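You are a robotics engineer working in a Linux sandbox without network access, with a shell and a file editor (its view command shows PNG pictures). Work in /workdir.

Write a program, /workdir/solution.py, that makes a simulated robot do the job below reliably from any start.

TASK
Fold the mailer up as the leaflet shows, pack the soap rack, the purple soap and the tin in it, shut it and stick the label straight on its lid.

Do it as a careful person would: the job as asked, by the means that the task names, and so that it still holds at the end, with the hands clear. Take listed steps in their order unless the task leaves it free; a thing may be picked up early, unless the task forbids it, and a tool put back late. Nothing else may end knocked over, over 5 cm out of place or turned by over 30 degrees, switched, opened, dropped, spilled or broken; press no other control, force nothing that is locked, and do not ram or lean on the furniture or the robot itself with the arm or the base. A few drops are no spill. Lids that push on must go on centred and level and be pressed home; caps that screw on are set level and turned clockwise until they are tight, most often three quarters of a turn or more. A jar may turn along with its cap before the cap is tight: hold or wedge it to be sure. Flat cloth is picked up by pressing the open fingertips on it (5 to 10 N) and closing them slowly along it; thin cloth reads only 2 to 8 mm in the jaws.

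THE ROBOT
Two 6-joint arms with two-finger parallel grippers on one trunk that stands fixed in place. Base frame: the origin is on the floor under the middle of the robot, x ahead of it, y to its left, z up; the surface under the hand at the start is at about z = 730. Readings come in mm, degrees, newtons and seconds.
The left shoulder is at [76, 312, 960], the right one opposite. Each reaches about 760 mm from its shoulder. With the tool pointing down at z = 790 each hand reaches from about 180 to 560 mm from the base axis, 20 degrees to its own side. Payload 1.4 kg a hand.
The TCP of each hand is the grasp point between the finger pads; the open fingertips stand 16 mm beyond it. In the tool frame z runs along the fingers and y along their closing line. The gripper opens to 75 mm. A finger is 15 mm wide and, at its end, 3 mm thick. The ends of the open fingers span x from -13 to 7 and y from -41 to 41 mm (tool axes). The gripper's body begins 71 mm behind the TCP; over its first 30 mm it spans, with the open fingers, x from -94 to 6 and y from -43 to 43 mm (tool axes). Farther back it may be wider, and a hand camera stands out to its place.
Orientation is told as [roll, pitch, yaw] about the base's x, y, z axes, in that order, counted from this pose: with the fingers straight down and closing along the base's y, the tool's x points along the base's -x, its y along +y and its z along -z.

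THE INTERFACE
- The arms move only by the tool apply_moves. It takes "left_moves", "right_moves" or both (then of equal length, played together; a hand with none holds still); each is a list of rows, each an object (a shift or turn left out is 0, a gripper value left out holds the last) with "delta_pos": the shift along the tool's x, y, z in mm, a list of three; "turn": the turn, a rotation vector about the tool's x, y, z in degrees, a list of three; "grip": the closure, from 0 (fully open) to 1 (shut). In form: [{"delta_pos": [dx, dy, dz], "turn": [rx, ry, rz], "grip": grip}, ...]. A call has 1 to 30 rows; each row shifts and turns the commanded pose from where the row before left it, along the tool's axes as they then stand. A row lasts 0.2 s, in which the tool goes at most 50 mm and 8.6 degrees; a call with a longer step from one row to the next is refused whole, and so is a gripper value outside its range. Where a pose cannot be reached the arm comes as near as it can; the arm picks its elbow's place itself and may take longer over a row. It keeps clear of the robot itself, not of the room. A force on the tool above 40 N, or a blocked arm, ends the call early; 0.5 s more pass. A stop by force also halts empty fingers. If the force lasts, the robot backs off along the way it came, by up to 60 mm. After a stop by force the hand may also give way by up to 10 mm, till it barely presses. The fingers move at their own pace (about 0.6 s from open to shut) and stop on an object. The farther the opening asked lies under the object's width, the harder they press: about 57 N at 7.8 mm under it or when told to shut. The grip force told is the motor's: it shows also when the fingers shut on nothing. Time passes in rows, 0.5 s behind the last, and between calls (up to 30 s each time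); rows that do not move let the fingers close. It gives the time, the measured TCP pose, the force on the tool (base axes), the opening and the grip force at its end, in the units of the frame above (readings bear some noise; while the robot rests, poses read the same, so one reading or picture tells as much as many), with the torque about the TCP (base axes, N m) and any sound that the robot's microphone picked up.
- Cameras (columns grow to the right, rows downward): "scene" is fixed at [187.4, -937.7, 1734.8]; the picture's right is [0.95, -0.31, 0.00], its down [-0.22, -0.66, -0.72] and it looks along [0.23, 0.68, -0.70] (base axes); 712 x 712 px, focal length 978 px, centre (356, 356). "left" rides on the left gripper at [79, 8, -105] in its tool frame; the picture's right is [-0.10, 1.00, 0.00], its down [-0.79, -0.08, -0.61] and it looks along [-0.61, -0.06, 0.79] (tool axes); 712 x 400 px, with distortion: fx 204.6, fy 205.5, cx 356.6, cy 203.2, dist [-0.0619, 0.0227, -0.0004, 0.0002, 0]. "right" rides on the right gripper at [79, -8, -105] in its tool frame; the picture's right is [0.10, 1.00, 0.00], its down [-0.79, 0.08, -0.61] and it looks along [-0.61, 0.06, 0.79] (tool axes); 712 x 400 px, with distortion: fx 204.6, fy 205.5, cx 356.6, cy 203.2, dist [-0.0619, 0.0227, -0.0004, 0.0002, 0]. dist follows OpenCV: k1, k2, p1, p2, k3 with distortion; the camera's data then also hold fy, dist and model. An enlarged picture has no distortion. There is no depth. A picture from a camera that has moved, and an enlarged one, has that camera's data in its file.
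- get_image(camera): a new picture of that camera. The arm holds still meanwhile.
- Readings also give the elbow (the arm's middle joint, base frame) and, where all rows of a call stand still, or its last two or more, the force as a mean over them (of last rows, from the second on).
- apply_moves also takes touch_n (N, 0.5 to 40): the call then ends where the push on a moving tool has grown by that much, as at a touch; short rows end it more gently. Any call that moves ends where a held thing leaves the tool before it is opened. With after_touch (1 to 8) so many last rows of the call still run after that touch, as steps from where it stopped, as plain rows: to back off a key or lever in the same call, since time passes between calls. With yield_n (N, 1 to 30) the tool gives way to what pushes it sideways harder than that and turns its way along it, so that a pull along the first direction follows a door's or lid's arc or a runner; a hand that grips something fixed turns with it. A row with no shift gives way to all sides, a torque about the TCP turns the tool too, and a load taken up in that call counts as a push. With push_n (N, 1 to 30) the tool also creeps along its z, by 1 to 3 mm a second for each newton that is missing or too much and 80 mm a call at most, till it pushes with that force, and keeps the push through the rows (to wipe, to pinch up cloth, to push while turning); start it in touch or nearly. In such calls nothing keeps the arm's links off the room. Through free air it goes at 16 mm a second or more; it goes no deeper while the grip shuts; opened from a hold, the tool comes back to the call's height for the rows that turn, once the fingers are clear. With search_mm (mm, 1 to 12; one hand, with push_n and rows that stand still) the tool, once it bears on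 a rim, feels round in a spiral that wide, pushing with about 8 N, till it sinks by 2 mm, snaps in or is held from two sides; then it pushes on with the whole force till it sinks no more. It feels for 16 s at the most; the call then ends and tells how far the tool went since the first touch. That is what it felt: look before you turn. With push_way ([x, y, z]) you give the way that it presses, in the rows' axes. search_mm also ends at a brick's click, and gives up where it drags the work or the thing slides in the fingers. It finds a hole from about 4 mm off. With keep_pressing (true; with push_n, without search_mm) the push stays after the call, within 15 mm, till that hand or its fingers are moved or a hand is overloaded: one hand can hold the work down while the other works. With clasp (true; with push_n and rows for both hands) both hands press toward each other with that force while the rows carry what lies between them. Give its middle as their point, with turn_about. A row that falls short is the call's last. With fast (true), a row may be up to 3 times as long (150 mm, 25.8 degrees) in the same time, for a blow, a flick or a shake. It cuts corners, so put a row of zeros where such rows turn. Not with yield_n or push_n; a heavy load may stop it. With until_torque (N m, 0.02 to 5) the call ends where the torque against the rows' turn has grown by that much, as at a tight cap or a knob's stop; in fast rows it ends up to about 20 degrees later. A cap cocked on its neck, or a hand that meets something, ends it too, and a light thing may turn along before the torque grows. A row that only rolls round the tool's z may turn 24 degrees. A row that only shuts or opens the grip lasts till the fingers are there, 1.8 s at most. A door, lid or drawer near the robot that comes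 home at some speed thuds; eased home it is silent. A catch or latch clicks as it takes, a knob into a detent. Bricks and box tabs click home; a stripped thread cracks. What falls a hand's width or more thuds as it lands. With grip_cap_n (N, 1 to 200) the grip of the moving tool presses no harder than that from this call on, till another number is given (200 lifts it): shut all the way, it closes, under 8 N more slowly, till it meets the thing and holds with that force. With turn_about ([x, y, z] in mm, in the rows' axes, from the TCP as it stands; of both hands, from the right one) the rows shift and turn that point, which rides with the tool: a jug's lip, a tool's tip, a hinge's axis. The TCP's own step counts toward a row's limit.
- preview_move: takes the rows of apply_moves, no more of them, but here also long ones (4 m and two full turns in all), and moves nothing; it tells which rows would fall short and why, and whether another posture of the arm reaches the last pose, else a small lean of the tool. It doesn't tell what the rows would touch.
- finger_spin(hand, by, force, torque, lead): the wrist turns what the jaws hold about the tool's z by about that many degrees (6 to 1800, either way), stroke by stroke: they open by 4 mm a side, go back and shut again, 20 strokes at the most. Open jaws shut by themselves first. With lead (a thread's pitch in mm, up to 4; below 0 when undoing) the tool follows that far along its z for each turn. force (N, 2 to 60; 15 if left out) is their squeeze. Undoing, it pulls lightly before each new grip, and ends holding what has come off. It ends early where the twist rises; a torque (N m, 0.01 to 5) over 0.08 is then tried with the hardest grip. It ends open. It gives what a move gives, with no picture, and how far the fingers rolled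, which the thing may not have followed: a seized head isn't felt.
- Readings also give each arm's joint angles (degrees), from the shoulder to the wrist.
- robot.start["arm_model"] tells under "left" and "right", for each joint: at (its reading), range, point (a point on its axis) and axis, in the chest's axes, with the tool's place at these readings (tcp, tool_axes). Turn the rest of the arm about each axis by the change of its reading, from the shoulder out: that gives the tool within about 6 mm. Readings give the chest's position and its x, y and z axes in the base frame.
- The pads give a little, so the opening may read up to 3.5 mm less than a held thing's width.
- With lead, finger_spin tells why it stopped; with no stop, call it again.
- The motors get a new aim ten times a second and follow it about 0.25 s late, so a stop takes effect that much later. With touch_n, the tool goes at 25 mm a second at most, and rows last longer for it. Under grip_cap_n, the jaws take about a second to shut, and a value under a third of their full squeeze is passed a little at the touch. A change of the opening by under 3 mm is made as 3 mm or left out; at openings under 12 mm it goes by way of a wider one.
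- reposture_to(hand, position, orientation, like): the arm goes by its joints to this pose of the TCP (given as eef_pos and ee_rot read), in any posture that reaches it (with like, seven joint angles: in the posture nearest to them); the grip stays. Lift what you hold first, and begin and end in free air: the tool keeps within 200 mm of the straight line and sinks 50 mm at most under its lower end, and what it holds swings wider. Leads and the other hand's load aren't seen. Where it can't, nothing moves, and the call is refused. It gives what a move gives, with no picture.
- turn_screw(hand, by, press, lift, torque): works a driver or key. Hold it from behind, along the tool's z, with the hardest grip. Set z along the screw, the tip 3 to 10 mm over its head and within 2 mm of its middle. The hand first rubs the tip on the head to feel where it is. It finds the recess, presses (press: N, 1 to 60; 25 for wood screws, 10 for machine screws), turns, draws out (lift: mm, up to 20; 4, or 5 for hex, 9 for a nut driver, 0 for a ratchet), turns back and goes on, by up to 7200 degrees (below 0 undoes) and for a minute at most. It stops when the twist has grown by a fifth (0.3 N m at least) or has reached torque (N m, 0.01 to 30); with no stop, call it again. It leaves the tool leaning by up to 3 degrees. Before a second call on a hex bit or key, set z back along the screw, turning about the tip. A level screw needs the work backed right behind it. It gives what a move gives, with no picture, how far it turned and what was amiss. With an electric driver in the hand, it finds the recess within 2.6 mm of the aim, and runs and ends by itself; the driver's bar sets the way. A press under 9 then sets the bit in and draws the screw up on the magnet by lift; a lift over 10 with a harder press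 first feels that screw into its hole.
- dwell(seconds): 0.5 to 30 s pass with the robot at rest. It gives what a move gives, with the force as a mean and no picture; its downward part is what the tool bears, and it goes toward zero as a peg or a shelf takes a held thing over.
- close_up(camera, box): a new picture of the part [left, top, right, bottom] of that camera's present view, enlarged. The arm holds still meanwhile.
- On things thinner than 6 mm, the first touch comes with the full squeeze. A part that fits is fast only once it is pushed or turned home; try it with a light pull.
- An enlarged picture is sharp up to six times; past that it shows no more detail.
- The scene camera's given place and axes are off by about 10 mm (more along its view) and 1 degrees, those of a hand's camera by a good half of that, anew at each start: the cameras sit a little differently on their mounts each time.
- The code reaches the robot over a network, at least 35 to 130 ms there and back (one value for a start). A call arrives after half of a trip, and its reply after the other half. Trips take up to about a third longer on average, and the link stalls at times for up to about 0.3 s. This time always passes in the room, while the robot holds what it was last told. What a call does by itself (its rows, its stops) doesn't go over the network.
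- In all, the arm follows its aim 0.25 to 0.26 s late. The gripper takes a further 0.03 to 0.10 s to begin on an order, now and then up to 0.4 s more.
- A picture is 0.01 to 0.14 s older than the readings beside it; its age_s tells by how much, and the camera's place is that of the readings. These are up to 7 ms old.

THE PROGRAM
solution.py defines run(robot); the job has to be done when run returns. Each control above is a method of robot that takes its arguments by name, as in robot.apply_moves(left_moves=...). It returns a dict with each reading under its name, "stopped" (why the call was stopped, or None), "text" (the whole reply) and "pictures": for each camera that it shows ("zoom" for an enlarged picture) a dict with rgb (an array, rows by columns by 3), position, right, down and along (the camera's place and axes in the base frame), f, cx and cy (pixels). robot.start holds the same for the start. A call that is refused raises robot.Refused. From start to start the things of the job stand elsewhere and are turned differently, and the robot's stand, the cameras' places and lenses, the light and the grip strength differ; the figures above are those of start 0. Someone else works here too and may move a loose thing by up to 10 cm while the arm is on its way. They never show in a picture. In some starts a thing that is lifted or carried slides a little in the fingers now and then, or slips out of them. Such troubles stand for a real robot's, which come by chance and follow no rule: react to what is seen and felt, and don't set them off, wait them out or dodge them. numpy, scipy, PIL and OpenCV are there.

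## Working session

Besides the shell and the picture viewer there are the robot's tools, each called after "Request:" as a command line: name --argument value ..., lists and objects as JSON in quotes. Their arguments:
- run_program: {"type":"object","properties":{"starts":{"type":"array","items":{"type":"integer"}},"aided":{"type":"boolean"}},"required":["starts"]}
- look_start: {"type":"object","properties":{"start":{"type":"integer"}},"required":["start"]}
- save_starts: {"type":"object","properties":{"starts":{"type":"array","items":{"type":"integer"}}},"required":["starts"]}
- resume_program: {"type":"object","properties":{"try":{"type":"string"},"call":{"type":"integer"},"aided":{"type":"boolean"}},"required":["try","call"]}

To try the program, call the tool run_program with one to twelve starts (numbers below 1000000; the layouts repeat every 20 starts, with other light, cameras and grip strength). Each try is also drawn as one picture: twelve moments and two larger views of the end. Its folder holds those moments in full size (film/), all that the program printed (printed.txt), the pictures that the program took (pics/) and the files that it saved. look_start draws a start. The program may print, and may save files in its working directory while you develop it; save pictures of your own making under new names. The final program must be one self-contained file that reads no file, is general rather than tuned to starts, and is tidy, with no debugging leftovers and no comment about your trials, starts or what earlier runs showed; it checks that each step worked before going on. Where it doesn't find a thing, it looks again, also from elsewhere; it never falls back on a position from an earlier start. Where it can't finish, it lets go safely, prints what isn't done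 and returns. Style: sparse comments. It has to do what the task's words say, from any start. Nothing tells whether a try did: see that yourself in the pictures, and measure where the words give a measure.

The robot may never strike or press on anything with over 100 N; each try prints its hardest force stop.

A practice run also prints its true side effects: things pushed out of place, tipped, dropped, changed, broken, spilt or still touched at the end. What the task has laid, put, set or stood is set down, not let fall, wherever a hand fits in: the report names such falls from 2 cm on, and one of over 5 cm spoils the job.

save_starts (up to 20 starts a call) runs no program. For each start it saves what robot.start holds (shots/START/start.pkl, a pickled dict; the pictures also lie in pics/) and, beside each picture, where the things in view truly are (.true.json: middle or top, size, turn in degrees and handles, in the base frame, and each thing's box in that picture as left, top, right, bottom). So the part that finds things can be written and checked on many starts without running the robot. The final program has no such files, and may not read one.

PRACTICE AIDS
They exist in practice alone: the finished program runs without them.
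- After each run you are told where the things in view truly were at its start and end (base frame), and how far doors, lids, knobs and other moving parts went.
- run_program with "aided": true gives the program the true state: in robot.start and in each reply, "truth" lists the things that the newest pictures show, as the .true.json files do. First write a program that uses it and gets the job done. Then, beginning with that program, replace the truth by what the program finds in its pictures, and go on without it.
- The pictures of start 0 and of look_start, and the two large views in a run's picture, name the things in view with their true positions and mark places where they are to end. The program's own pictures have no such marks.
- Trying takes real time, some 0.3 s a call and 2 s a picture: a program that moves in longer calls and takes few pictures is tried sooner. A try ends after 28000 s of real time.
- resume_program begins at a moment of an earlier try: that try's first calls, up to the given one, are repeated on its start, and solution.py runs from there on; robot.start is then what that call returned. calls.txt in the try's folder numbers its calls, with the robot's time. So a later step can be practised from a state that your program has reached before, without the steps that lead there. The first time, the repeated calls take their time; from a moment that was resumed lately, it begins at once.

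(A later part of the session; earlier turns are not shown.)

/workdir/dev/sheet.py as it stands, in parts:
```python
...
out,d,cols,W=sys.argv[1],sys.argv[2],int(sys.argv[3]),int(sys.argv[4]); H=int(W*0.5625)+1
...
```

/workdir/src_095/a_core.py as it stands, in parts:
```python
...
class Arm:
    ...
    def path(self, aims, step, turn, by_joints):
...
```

```bash
cd /workdir; md5sum solution.py final_095_solution.py; wc -c runs/095_start*/printed.txt | tail -13; python3 - <<'E'
import numpy as np
D={1208:((387,34,-104),(380,15,-104),(392,36)),3312:((379,48,-99),(374,23,-100),(387,49)),8641:((381,44,-104),(372,21,-104),(382,48)),15722:((386,51,-99),(381,32,-99),(394,53)),
27583:((386,54,-100),(380,29,-99),(389,53)),40404:((390,47,-102),(385,26,-103),(393,51)),66665:((386,45,-102),(380,23,-101),(386,48)),83126:((384,41,-104),(377,18,-105),(385,44)),
140947:((388,50,-103),(380,30,-103),(394,51)),333009:((372,49,-102),(366,29,-103),(373,54)),502470:((383,54,-104),(377,30,-104),(384,57)),918271:((385,50,-101),(382,28,-102),(389,53))}
for k,(b,l,t) in D.items():
    a=np.radians(b[2]+90); R=np.array([[np.cos(a),-np.sin(a)],[np.sin(a),np.cos(a)]]); d=(np.array(l[:2])-b[:2])@R
    print(k,'label',d.round(),'off %.1f'%np.hypot(d[0],d[1]+21),'turn',l[2]-b[2],'tin',((np.array(t)-b[:2])@R).round())
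E
cat dev/sheet.py; ls runs/095_start1208 runs/095_start1208/film; ls runs/095_start1208/pics | grep png | tail -22 | tr '\n' ' '
```

```text
818374a27f6ed81a79012ef9c027f8c3  solution.py
818374a27f6ed81a79012ef9c027f8c3  final_095_solution.py
0 runs/095_start1208/printed.txt
0 runs/095_start140947/printed.txt
0 runs/095_start15722/printed.txt
0 runs/095_start27583/printed.txt
0 runs/095_start3312/printed.txt
0 runs/095_start333009/printed.txt
0 runs/095_start40404/printed.txt
0 runs/095_start502470/printed.txt
0 runs/095_start66665/printed.txt
0 runs/095_start83126/printed.txt
0 runs/095_start8641/printed.txt
0 runs/095_start918271/printed.txt
0 total
1208 label [ -2. -20.] off 2.4 turn 0 tin [4. 3.]
3312 label [ -1. -25.] off 4.6 turn -1 tin [8. 2.]
8641 label [ -3. -24.] off 4.7 turn 0 tin [0. 4.]
15722 label [ -2. -20.] off 2.4 turn 0 tin [8. 3.]
27583 label [ -2. -26.] off 4.9 turn 1 tin [ 3. -0.]
40404 label [ -1. -22.] off 0.8 turn -1 tin [2. 5.]
66665 label [ -1. -23.] off 2.2 turn 1 tin [-1.  3.]
83126 label [ -1. -24.] off 3.3 turn -1 tin [0. 3.]
140947 label [ -3. -21.] off 3.3 turn 0 tin [6. 2.]
333009 label [ -2. -21.] off 1.7 turn -1 tin [-0.  5.]
502470 label [ -0. -25.] off 3.7 turn 0 tin [0. 3.]
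918271 label [  1. -22.] off 1.7 turn -1 tin [3. 4.]
import sys,cv2,numpy as np
out,d,cols,W=sys.argv[1],sys.argv[2],int(sys.argv[3]),int(sys.argv[4]); H=int(W*0.5625)+1
tiles=[]
for n in sys.argv[5:]:
    im=cv2.imread('%s/pics/%s.png'%(d,n)); h,w=im.shape[:2]; k=min(W/w,H/h)
    im=cv2.resize(im,(int(w*k),int(h*k)),interpolation=cv2.INTER_AREA)
    t=np.zeros((H,W,3),np.uint8); t[:im.shape[0],:im.shape[1]]=im
    cv2.putText(t,n,(4,18),0,0.6,(0,255,255),2); tiles.append(t)
while len(tiles)%cols: tiles.append(np.zeros_like(tiles[0]))
cv2.imwrite(out,np.vstack([np.hstack(tiles[i:i+cols]) for i in range(0,len(tiles),cols)]))
runs/095_start1208:
calls.txt
film
film.png
pics
printed.txt
solution.py

runs/095_start1208/film:
00_0s.png
01_37s.png
02_80s.png
03_109s.png
04_156s.png
05_218s.png
06_306s.png
07_425s.png
08_587s.png
09_688s.png
10_804s.png
11_933s.png
444_left.png 459_zoom.png 461_left.png 462_zoom.png 466_left.png 476_left.png 487_zoom.png 489_left.png 490_zoom.png 495_left.png 503_left.png 513_zoom.png 514_zoom.png 540_zoom.png 555_zoom.png 558_right.png 559_zoom.png 561_right.png 572_zoom.png 596_zoom.png 629_zoom.png 630_zoom.png 
```

```bash
cd /workdir && md5sum solution.py final_095_solution.py && wc solution.py && ls -d runs/095* && ls runs/095_start1208 runs/095_start1208/film && ls runs/095_start1208/pics | tail -40
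```

```text
818374a27f6ed81a79012ef9c027f8c3  solution.py
818374a27f6ed81a79012ef9c027f8c3  final_095_solution.py
 1507  8759 71785 solution.py
runs/095_start1208
runs/095_start140947
runs/095_start15722
runs/095_start27583
runs/095_start3312
runs/095_start333009
runs/095_start40404
runs/095_start502470
runs/095_start66665
runs/095_start83126
runs/095_start8641
runs/095_start918271
runs/095_start1208:
calls.txt
film
film.png
pics
printed.txt
solution.py

runs/095_start1208/film:
00_0s.png
01_37s.png
02_80s.png
03_109s.png
04_156s.png
05_218s.png
06_306s.png
07_425s.png
08_587s.png
09_688s.png
10_804s.png
11_933s.png
461_left.json
461_left.png
462_zoom.json
462_zoom.png
466_left.json
466_left.png
476_left.json
476_left.png
487_zoom.json
487_zoom.png
489_left.json
489_left.png
490_zoom.json
490_zoom.png
495_left.json
495_left.png
503_left.json
503_left.png
513_zoom.json
513_zoom.png
514_zoom.json
514_zoom.png
540_zoom.json
540_zoom.png
555_zoom.json
555_zoom.png
558_right.json
558_right.png
559_zoom.json
559_zoom.png
561_right.json
561_right.png
572_zoom.json
572_zoom.png
596_zoom.json
596_zoom.png
629_zoom.json
629_zoom.png
630_zoom.json
630_zoom.png
```

```bash
cd /workdir && cat > /tmp/mont.py <<'E'
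import glob, os
from PIL import Image, ImageDraw
ds = sorted(glob.glob('runs/095_start*'), key=lambda d:int(d.split('start')[1]))
W=420
M=Image.new('RGB',(W*4,W*3))
for i,d in enumerate(ds):
    z=sorted(glob.glob(d+'/pics/*_zoom.png'), key=lambda p:int(os.path.basename(p).split('_')[0]))
    im=Image.open(z[-1]).convert('RGB'); im.thumbnail((W,W))
    ImageDraw.Draw(im).text((4,4),d.split('start')[1],fill=(255,255,0))
    M.paste(im,((i%4)*W,(i//4)*W))
M.save('/workdir/end_095_zoom.png')
E
python3 /tmp/mont.py; ls runs/095_start1208/pics | grep zoom.png | tr '\n' ' '
```

```text
048_zoom.png 049_zoom.png 060_zoom.png 126_zoom.png 149_zoom.png 168_zoom.png 213_zoom.png 221_zoom.png 222_zoom.png 252_zoom.png 274_zoom.png 296_zoom.png 339_zoom.png 346_zoom.png 362_zoom.png 382_zoom.png 398_zoom.png 415_zoom.png 423_zoom.png 428_zoom.png 431_zoom.png 459_zoom.png 462_zoom.png 487_zoom.png 490_zoom.png 513_zoom.png 514_zoom.png 540_zoom.png 555_zoom.png 559_zoom.png 572_zoom.png 596_zoom.png 629_zoom.png 630_zoom.png 
```

View /workdir/end_095_zoom.png

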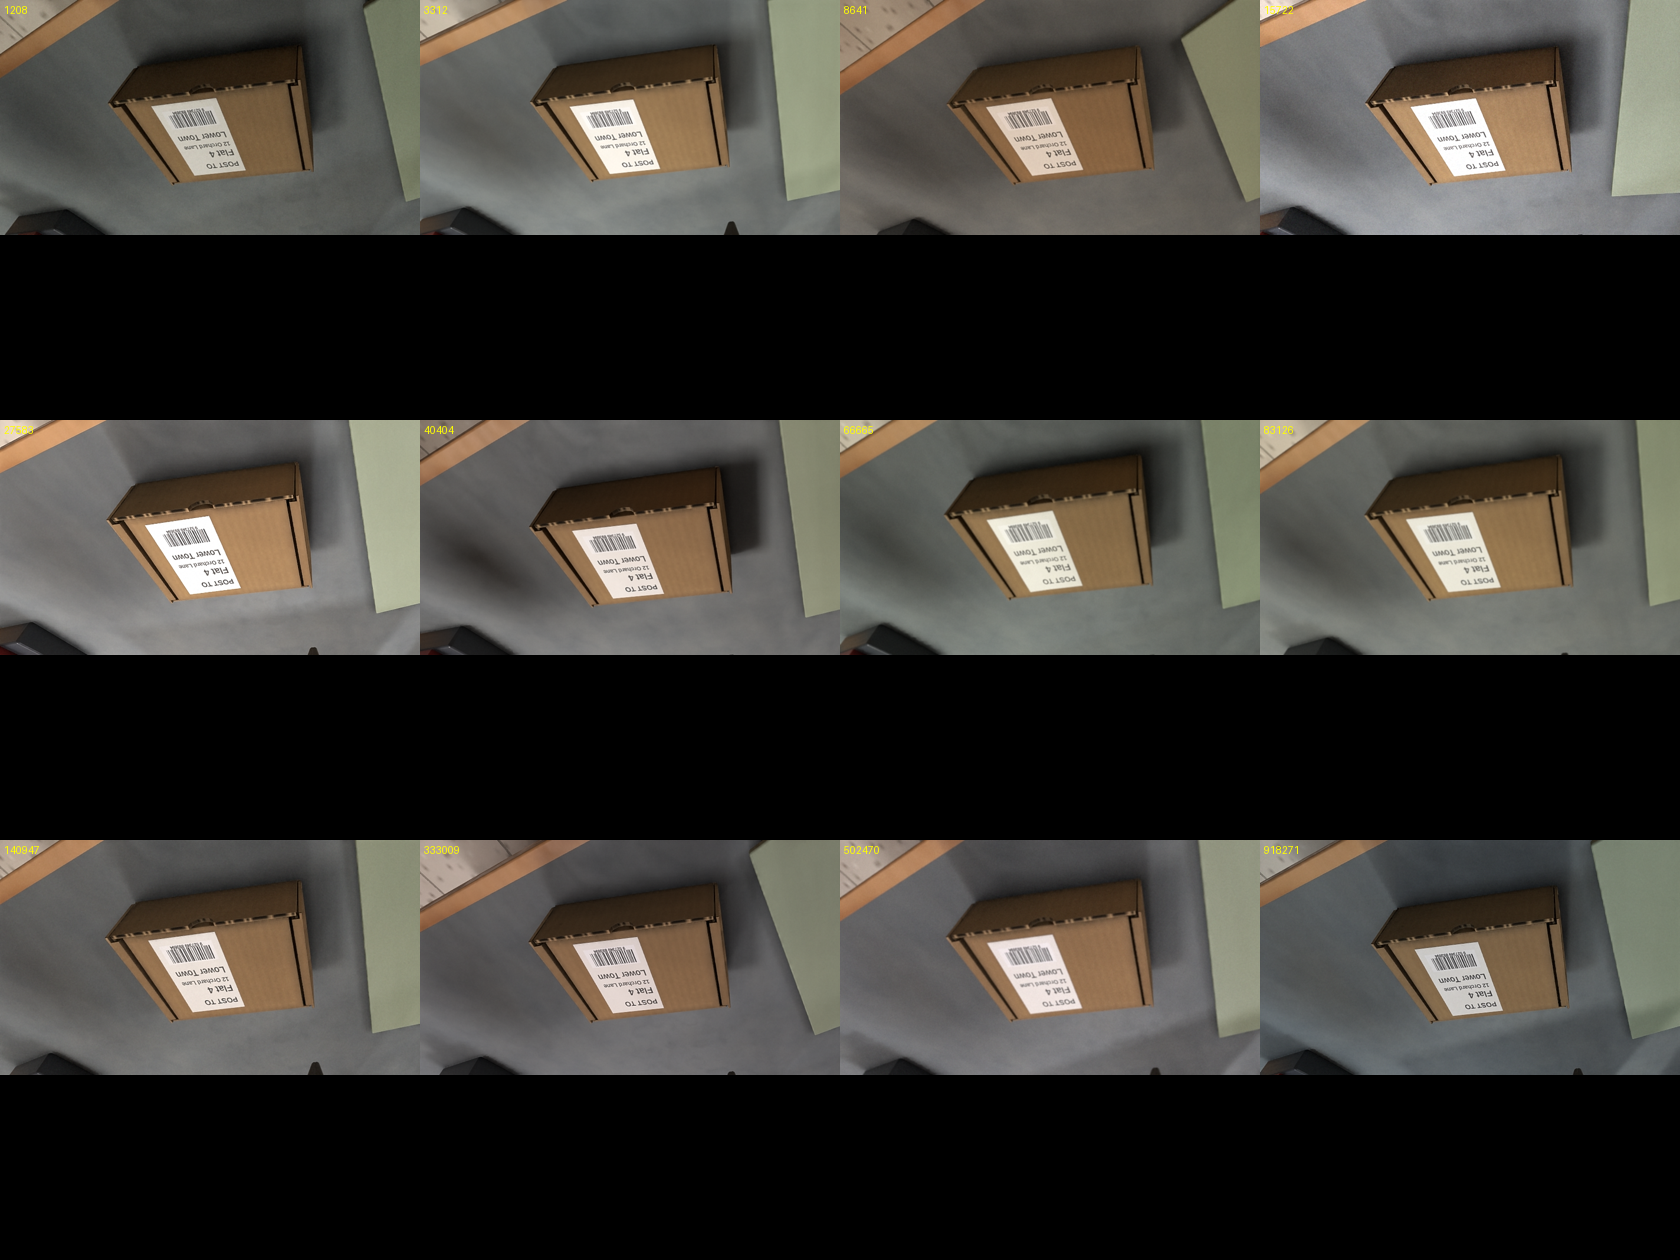

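```bash
cd /workdir && cat > /tmp/mont2.py <<'E'
import glob, os
from PIL import Image, ImageDraw
d='runs/095_start1208'
z=sorted(glob.glob(d+'/pics/*.png'), key=lambda p:int(os.path.basename(p).split('_')[0]))
z=[p for p in z if 335<=int(os.path.basename(p).split('_')[0])<=520]
W,H=300,170
n=len(z); cols=6; rows=(n+cols-1)//cols
M=Image.new('RGB',(W*cols,H*rows))
for i,p in enumerate(z):
    im=Image.open(p).convert('RGB'); im.thumbnail((W,H))
    ImageDraw.Draw(im).text((4,4),os.path.basename(p),fill=(255,255,0))
    M.paste(im,((i%cols)*W,(i//cols)*H))
M.save('/workdir/pack_095_one.png'); print(n)
E
python3 /tmp/mont2.py; grep -n "def " solution.py | sed -n 1,200p
```

```text
24
32:def rot(*vector):
36:def rotvec(R):
40:def yaw_of(R):
44:def up(z):
48:def tool(yaw=0, lean=0, toward=0):
62:    def tip(self):
65:    def moved(self, shift):
68:    def back(self, distance):
71:    def opened(self, jaws):
74:    def pushing(self, force):
77:    def turned(self, M, about):
81:def tip_at(point, R, jaws=0.0):
95:def chain(hand, q):
108:def forward(hand, q):
112:def inverse(hand, aim):
130:def torques(hand, q, push=ZERO):
137:    def moment(point, force):
147:    def __init__(self, hand, reply):
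154:    def update(self, reply):
161:    def relax(self):
166:    def pose(self):
170:    def miss(self):
175:    def laden(self):
178:    def motors(self, aim):
182:    def correct(self, gain):
186:    def path(self, aims, step, turn, by_joints):
187:        def rows_between(a, b):
207:    def row(self, aim):
227:    def __init__(self, robot):
232:    def note(self, reply):
238:    def wait(self, seconds):
241:    def anchor(self, arm, pose):
248:    def play(self, part, options):
261:    def move(self, hand, *aims, **how):
264:    def go(self, ways, step=25, turn=6, hold=1, gain=None, settle=0, chunk=30, by_joints=False, **options):
297:    def swing(self, aims, hold=1):
319:def mailer_panels():
320:    def mirrored(half):
347:def placing(state):
352:def frames(state, panels=MAILER):
366:def on(frame, x, y, z=0):
370:def inside(points, shape):
379:def finger_cloud():
390:def pinch(F, name, x, y, heading, flip):
396:def behind(F, name, x, y, R, whole):
403:def bent_by(F, name, points):
421:    def __init__(self, panels, tint, spacing):
436:def block(length, width, thick, tint):
441:def disc(diameter, thick, tint):
452:    def __init__(self, arm, picture):
462:    def pose(self, errors):
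466:    def pixels(self, points):
474:    def sample(self, points, tint):
479:def stacked(thing, state, index):
484:def turned(R, vectors):
488:def unit(vectors):
495:    def __init__(self, view, thing, state):
519:    def edges(self, reach):
534:def support(view, thing, state, reach=1.0):
543:def candidates(view, thing, state, span, turn, step, count):
565:def search(view, thing, state, span, turn, step):
569:def scan(view, thing, state, key, span):
571:    def merit(change):
578:def refine(view, thing, state, spread, reaches=(8, 5, 3, 2, 1.5)):
590:        def misses(values):
602:def quality(view, thing, state):
607:def lid_ajar(view, state):
617:def calibrate(sightings, blank):
625:    def unpack(x):
628:    def misses(x):
641:def table_edge(view, beyond):
645:    def contrast(line):
655:def straddle(s, y, z, jaws, lean, tilt):
661:def astride(x, z, tilt, jaws, force):
667:def on_flap(lid, flap, r, tilt, force, jaws=None):
676:def label_grip(x, y, z, jaws=0):
681:def in_air(t):
691:def lying(x, y, yaw, z=TABLE):
695:def apart(a, b):
699:def placed(aim, state):
713:    def feet(self):
734:    def __init__(self, robot):
741:    def at(self, aim):
744:    def way(self, *vector):
747:    def travel(self, hand, aim, hold=1):
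751:    def rest(self, *hands):
756:    def view(self, hand, thing=None, state=None, margin=30):
772:    def track(self):
781:    def perch(self, hand, x, y):
785:    def measure(self, view, state, creases):
793:    def expect(self, creases):
798:    def look(self, hand, **creases):
815:    def glance(self, hand, thing, state):
822:    def confirm(self, hand, thing, state):
828:    def find(self, hand, thing, guess, span, turn, stands, heights):
830:        def best(view, states):
846:    def calibrate(self):
876:    def over_edge(self):
880:    def drag(self):
882:        def fingers(x, y, z, *states, push=ZERO):
903:    def pinches(self, hand):
906:    def pinched(self, hand, name):
910:    def see_saw(self):
927:    def hand_over(self):
951:    def bend_walls(self):
970:    def set_down(self, hand, aim):
976:    def carry(self, x, y, yaw):
985:    def take_front(self, hand):
1006:    def sweep(self, hand, name, shape, finger, start, end, seconds, leeway=np.inf):
1027:    def ear(self, hand, wall):
1031:        def shape(angle):
1038:        def finger(angle):
1052:    def jaws(self, hand, *rows):
1055:    def scoop(self, hand):
1067:    def roll(self, hand, flat):
1095:    def seat(self, hand):
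1104:    def latched(self, hand):
1107:    def side_wall(self, hand):
1120:    def lock_back(self):
1122:        def wing(back):
1145:    def flap(self):
1147:        def grasp(**angles):
1169:    def wing(self, hand):
1173:        def shape(angle):
1178:        def finger(angle):
1198:    def release(self):
1209:    def contents(self):
1215:    def pack(self, name):
1231:    def put_in(self, name, item):
1232:        def lean(z):
1236:        def over(x, y, z, jaws=0):
1274:    def aside(self, thing, item):
1283:    def holds(self, name, wide):
1287:    def shut(self):
1312:    def press_lid(self):
1313:        def finger(lid, force=0):
1328:    def ajar(self):
1334:    def take_label(self):
1342:        def fingers(x, z, jaws=0):
1353:    def bring_label(self):
1370:    def lay_label(self):
1390:    def lid_finger(self, x, y):
1393:    def dab(self, x, y):
1399:    def press_label(self):
1408:    def check_lid(self):
1417:    def plan(self):
1419:        def step(name, action, *arguments, back=0):
1456:    def withdraw(self, hand):
1473:    def recover(self):
1484:    def work(self, index=0):
1506:def run(robot):
```

View /workdir/pack_095_one.png

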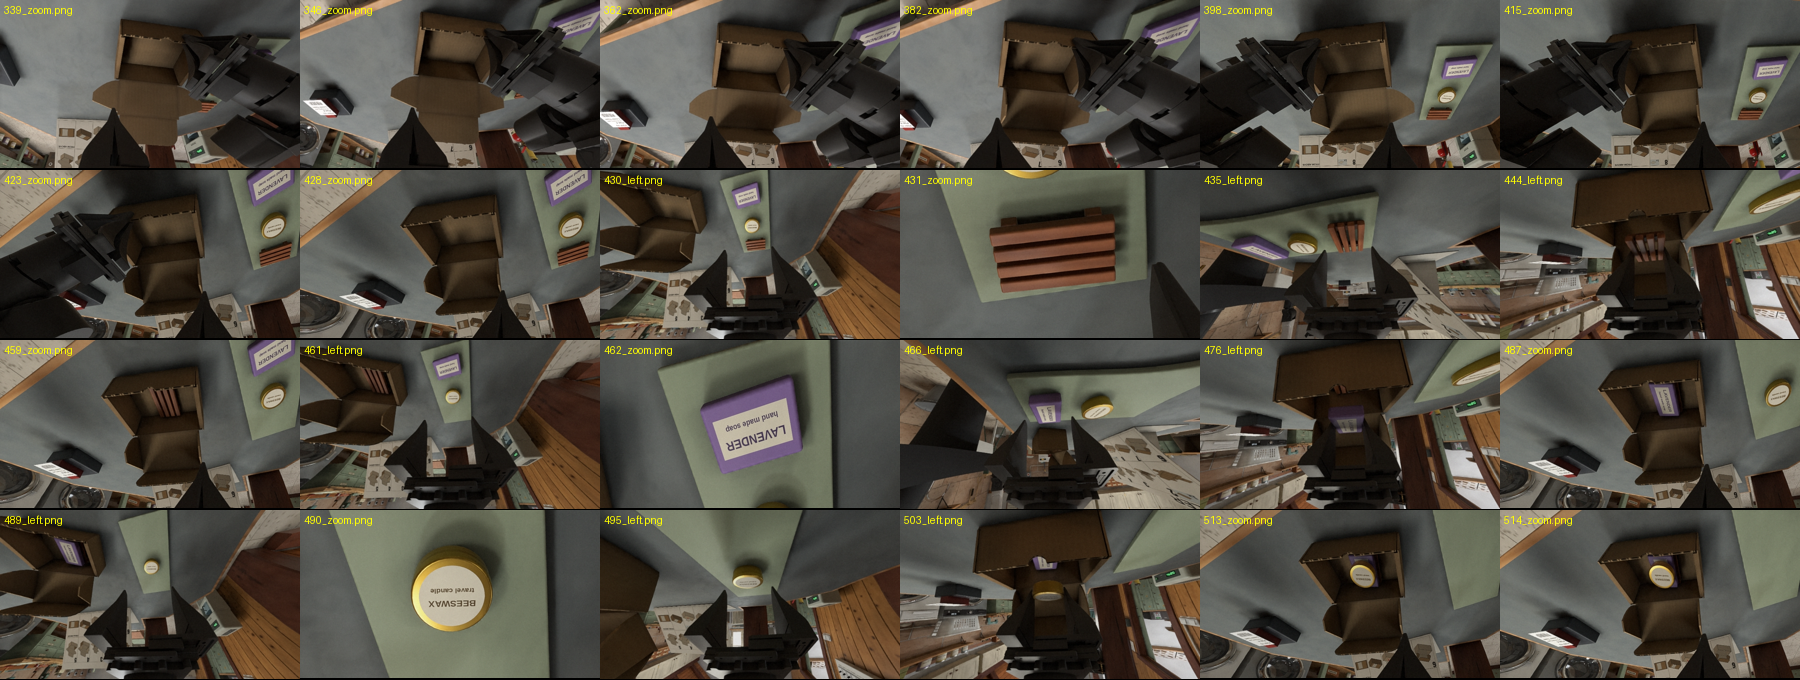

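```bash
cd /workdir && cat > /tmp/mont3.py <<'E'
import glob, os
from PIL import Image, ImageDraw
ds = sorted(glob.glob('runs/095_start*'), key=lambda d:int(d.split('start')[1]))
W,H=440,247
M=Image.new('RGB',(W*4,H*6))
num=lambda p:int(os.path.basename(p).split('_')[0])
for i,d in enumerate(ds):
    z=sorted(glob.glob(d+'/pics/*.png'), key=num)
    z=[p for p in z if num(p)>335]
    L=[k for k,p in enumerate(z) if p.endswith('_left.png')]
    print(d,[os.path.basename(z[k])[:3] for k in L])
    a=next(p for p in z[L[2]:] if p.endswith('zoom.png'))
    b=next(p for p in z[L[-1]:] if p.endswith('zoom.png'))
    for j,p in enumerate((a,b)):
        im=Image.open(p).convert('RGB'); im.thumbnail((W,H))
        im=im.point(lambda v:int(255*(v/255)**0.7))
        ImageDraw.Draw(im).text((4,4),d.split('start')[1]+' '+os.path.basename(p),fill=(255,255,0))
        k=2*i+j
        M.paste(im,((k%4)*W,(k//4)*H))
M.save('/workdir/pack_095_all.png')
E
python3 /tmp/mont3.py
```

```text
runs/095_start1208 ['430', '435', '444', '461', '466', '476', '489', '495', '503']
runs/095_start3312 ['421', '427', '436', '450', '456', '466', '480', '486', '495']
runs/095_start8641 ['424', '430', '440', '454', '461', '470', '484', '490', '500', '506', '514']
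runs/095_start15722 ['426', '432', '442', '456', '462', '480', '486', '495', '508', '514', '523']
runs/095_start27583 ['431', '437', '447', '463', '468', '478', '493', '498', '509', '515', '523']
runs/095_start40404 ['456', '462', '470', '484', '489', '507', '513', '522', '536', '542', '550']
runs/095_start66665 ['425', '431', '439', '453', '459', '467', '479', '486', '497', '503', '512']
runs/095_start83126 ['421', '427', '435', '449', '455', '465', '478', '485', '495']
runs/095_start140947 ['421', '427', '436', '451', '457', '466', '481', '487', '495']
runs/095_start333009 ['430', '436', '446', '461', '467', '477', '491', '497', '507']
runs/095_start502470 ['421', '427', '434', '451', '457', '467', '474', '482', '498', '504', '513']
runs/095_start918271 ['421', '428', '435', '450', '456', '464', '478', '484', '492']
```

View /workdir/pack_095_all.png

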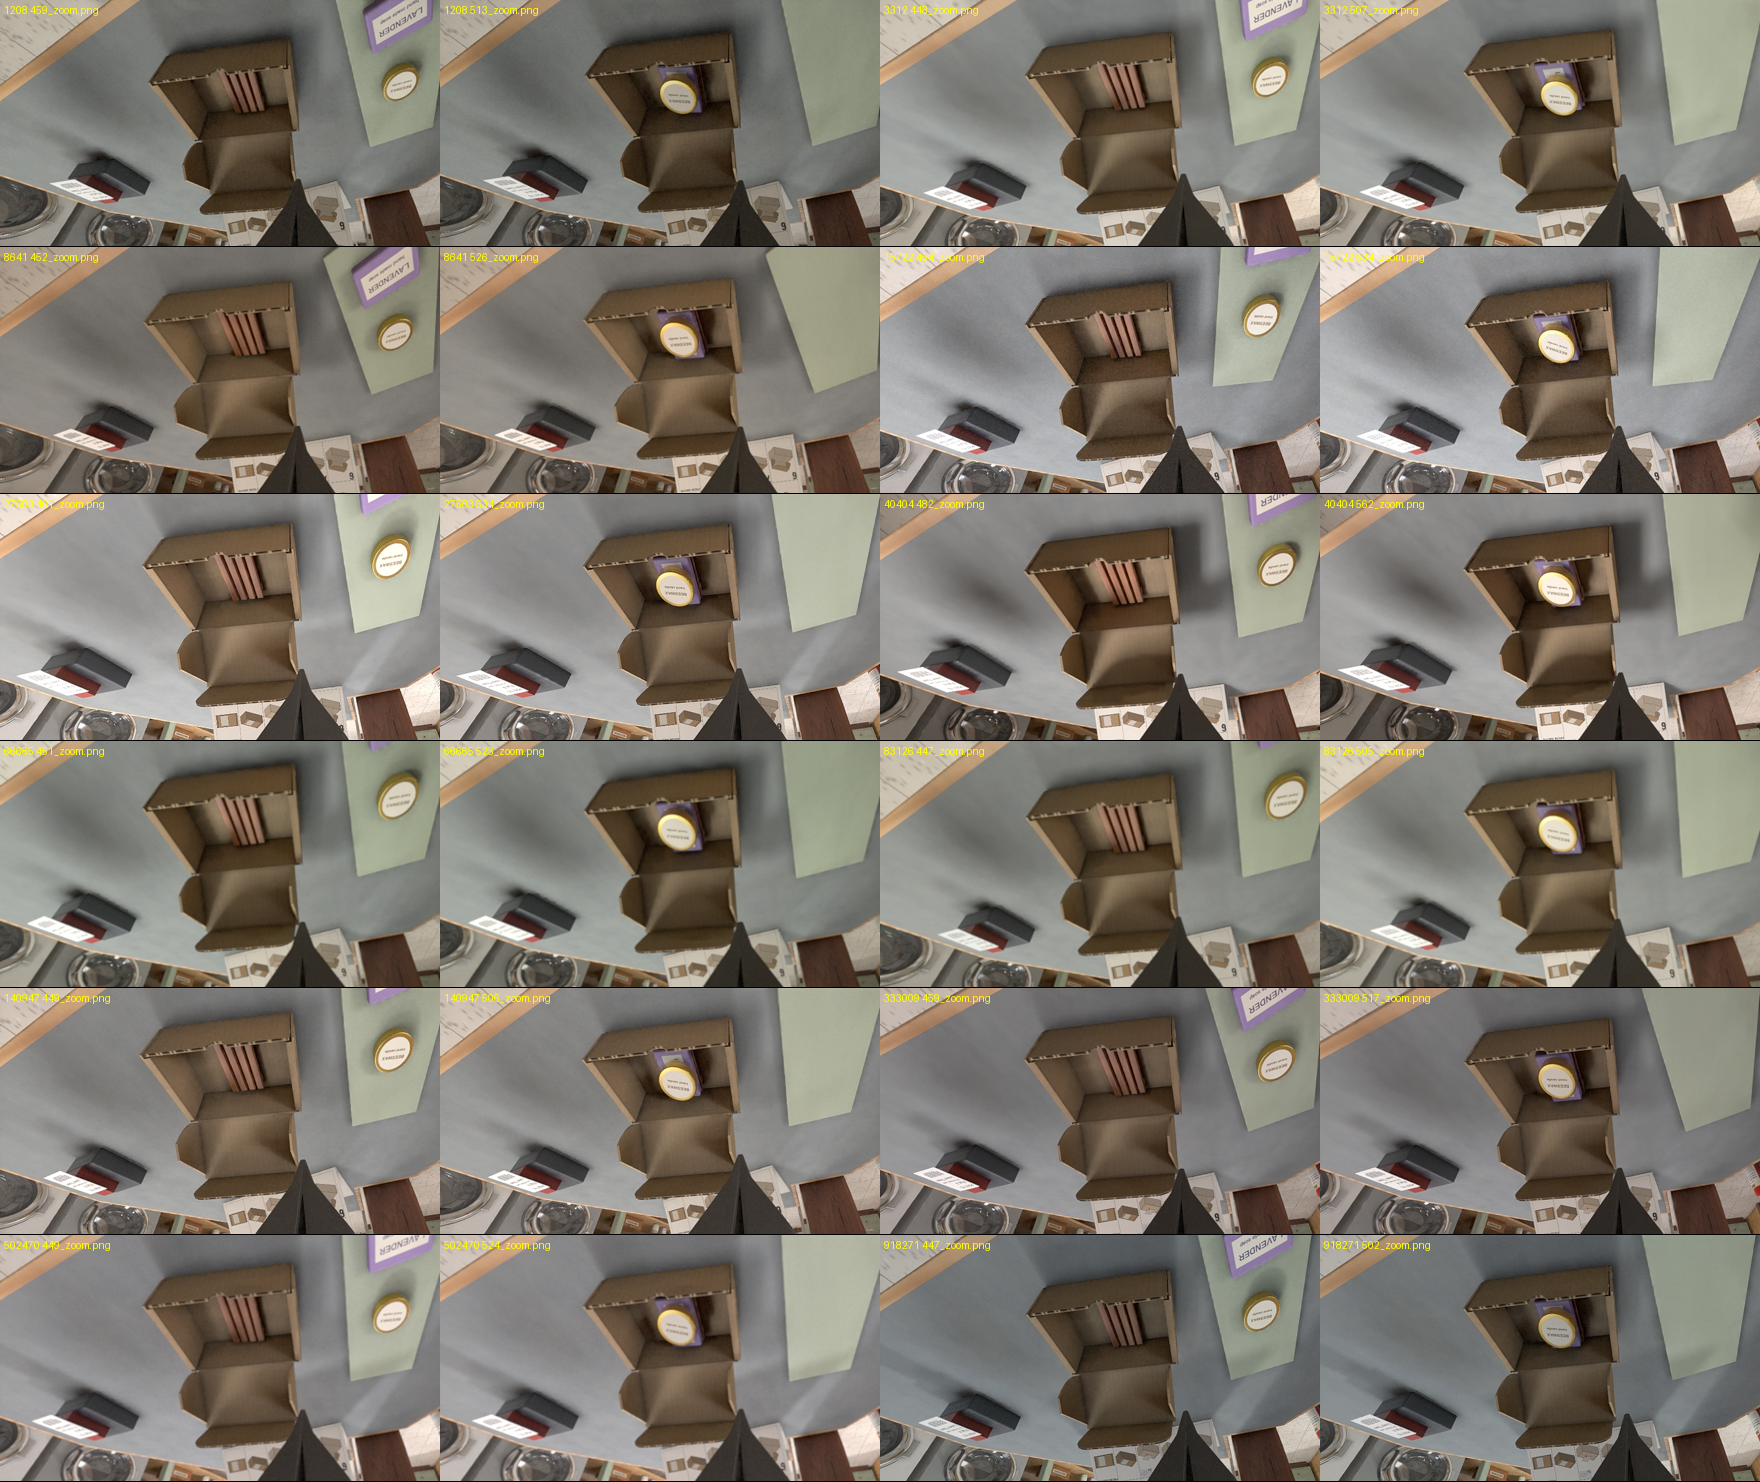

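```bash
cd /workdir && sed -n 1205,1286p solution.py; echo ------; awk '$1+0>=482 && $1+0<=516' runs/095_start8641/calls.txt | cut -c1-220 | head -60; head -5 runs/095_start8641/calls.txt | cut -c1-200
```

```text
        self.rest(hand)

    # ---- packing, shutting and labelling

    def contents(self):
        """The colours on a grid inside the mailer."""
        view = self.look('left')
        grid = np.array([on(placing(self.box), x, y, 25) for x in range(-21, 36, 4) for y in range(-57, 36, 4)])
        return np.nan_to_num([view.sample(grid, tint) for tint in np.eye(3)])

    def pack(self, name):
        good = GOODS[name]
        if self.packed is None:
            self.packed = self.contents()
        stands = [tip_at((430, 255, 910), tool(0, 10, 0), 75), tip_at((480, 220, 930), tool(0, 20, 30), 75),
                  tip_at((370, 150, 960), tool(0, 15, 0), 75)]
        item = self.find('left', good.top, lying(450, 250, 0), 204, 90 * good.turns, stands,
                         (BOARD + good.feet, TABLE + good.feet))
        if item:
            self.put_in(name, {**item, 'yaw': (item['yaw'] + 150) % 180 - 150})
        contents = self.contents()
        change = contents - self.packed
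        if (np.abs(change - np.median(change)).max(0) > 0.4).mean() < 0.12:
            raise Setback(f'the {name} ' + ('does not show in the mailer' if item else 'cannot be found'))
        self.packed, self.stack = contents, self.stack + good.height

    def put_in(self, name, item):
        def lean(z):
            """Keeps the gripper between the front wall and the tuck flap."""
            return tool(0, np.interp(z, (3, 20, 37, 55, 66), (28, 30, 35, 42, 43)), 0)

        def over(x, y, z, jaws=0):
            return self.at(tip_at((x + 6, y, z + 3), lean(z), jaws))

        good = GOODS[name]
        wide = good.width
        aim = placed(tip_at((6, 0, 3 - good.feet), lean(self.stack), 75), item)
        self.travel('left', aim.moved(up(70)))
        self.move('left', aim.moved(up(22)), **EXACT)
        aim = aim.moved(self.aside(good.top, item))
        self.move('left', aim.moved(up(22)), **EXACT)
        self.move('left', aim, step=8, gain=0.8)
        self.move('left', aim.opened(0), hold=6, gain=0, grip_cap_n=15)
        self.holds(name, wide)
        self.move('left', aim.moved(up(60)).opened(0), step=15)
        self.travel('left', over(-40, 150, 112))
        self.move('left', over(-40, 0, 108), over(0, 0, 95), hold=2)
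        seen = self.glance('left', CARD, self.box)
        if seen:
            self.box = seen
        else:
            self.move('left', over(-40, 0, 130))
            self.look('left')
            self.move('left', over(-40, 0, 130), over(0, 0, 95))
        self.holds(name, wide)
        shaft = [z for z in (66, 55, 37, 20) if z > self.stack + 8]
        self.move('left', over(1, 0, 88), **EXACT)
        self.move('left', *(over(1, 0, z) for z in (*shaft, self.stack + 6)), step=8, chunk=4, **EXACT)
        self.move('left', over(1, 0, self.stack - 1), step=3, hold=2, gain=0)
        self.holds(name, wide)
        if self.arms['left'].pose.tip[2] > TABLE + self.stack + 16:
            self.move('left', *(over(0, 0, z) for z in shaft[::-1]), over(-40, 0, 108), over(-40, 150, 112), step=12)
            self.travel('left', aim.moved(up(60)).opened(0))
            self.move('left', aim.opened(0), step=8, gain=0.8)
            raise Setback(f'the {name} does not go down into the mailer')
        self.move('left', over(1, 0, self.stack, wide + 7), hold=3, gain=0, grip_cap_n=200)
        self.move('left', *(over(0, 0, z, wide + 7) for z in shaft[::-1]), over(-15, 0, 90, wide + 7),
                  over(-45, 0, 115, wide + 7), step=12)

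    def aside(self, thing, item):
        """By how much a thing, seen from close by, lies off the place where it was found."""
        view, (R, p) = self.view('left'), placing(item)
        seen = refine(view, thing, search(view, thing, item, 30, 6, 3), {'x': 15, 'y': 15, 'z': 6, 'yaw': 4})
        if quality(view, thing, seen) < 0.45 or apart(seen, item) > 22:
            raise Setback('the thing to be taken has been moved')
        along, across, _ = (placing(seen)[1] - p) @ R
        return R @ [along - np.clip(along, -3, 3), across, 0]

    def holds(self, name, wide):
        if abs(self.arms['left'].width - wide + 1) > 4:
            raise Setback(f'the {name} is not in the fingers')

------
482 724.5 s apply_moves
483 726.2 s apply_moves
484 727.6 s apply_moves
485 729.0 s apply_moves
486 730.3 s apply_moves
487 731.5 s apply_moves
488 733.0 s apply_moves
489 734.4 s apply_moves
490 737.1 s apply_moves
491 739.7 s apply_moves
492 742.3 s apply_moves
493 744.8 s apply_moves
494 746.2 s apply_moves
495 747.3 s apply_moves
496 748.7 s apply_moves
497 750.0 s apply_moves
498 751.4 s apply_moves
499 752.8 s apply_moves
500 756.3 s dwell
501 761.5 s apply_moves
502 765.0 s apply_moves
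503 765.1 s close_up
504 768.8 s apply_moves
505 769.9 s apply_moves
506 770.9 s apply_moves
507 771.6 s apply_moves
508 773.4 s apply_moves
509 774.9 s apply_moves
510 776.5 s apply_moves
511 778.0 s apply_moves
512 779.4 s apply_moves
513 780.8 s apply_moves
514 784.3 s dwell
515 787.7 s apply_moves
516 791.2 s apply_moves
1 2.0 s apply_moves
2 5.6 s apply_moves
3 5.6 s get_image
4 11.1 s apply_moves
5 11.1 s get_image
```

```bash
cd /workdir && cat > /tmp/mont4.py <<'E'
import glob, os
from PIL import Image, ImageDraw
S={'8641':(484,514),'15722':(456,495),'27583':(493,523),'40404':(484,522),'66665':(479,512),'502470':(451,482)}
W,H=300,169
num=lambda p:int(os.path.basename(p).split('_')[0])
M=Image.new('RGB',(W*7,H*6))
for i,(s,(a,b)) in enumerate(S.items()):
    z=[p for p in sorted(glob.glob(f'runs/095_start{s}/pics/*.png'), key=num) if a<=num(p)<=b]
    print(s,[os.path.basename(p) for p in z])
    for j,p in enumerate(z[:7]):
        im=Image.open(p).convert('RGB'); im.thumbnail((W,H))
        im=im.point(lambda v:int(255*(v/255)**0.7))
        ImageDraw.Draw(im).text((4,4),s+' '+os.path.basename(p),fill=(255,255,0))
        M.paste(im,(j*W,i*H))
M.save('/workdir/retry_095.png')
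E
python3 /tmp/mont4.py
```

```text
8641 ['484_left.png', '485_zoom.png', '490_left.png', '500_left.png', '501_zoom.png', '506_left.png', '514_left.png']
15722 ['456_left.png', '457_zoom.png', '462_left.png', '480_left.png', '481_zoom.png', '486_left.png', '495_left.png']
27583 ['493_left.png', '494_zoom.png', '498_left.png', '509_left.png', '510_zoom.png', '515_left.png', '523_left.png']
40404 ['484_left.png', '485_zoom.png', '489_left.png', '507_left.png', '508_zoom.png', '513_left.png', '522_left.png']
66665 ['479_left.png', '480_zoom.png', '486_left.png', '497_left.png', '498_zoom.png', '503_left.png', '512_left.png']
502470 ['451_left.png', '452_zoom.png', '457_left.png', '467_left.png', '468_zoom.png', '474_left.png', '482_left.png']
```

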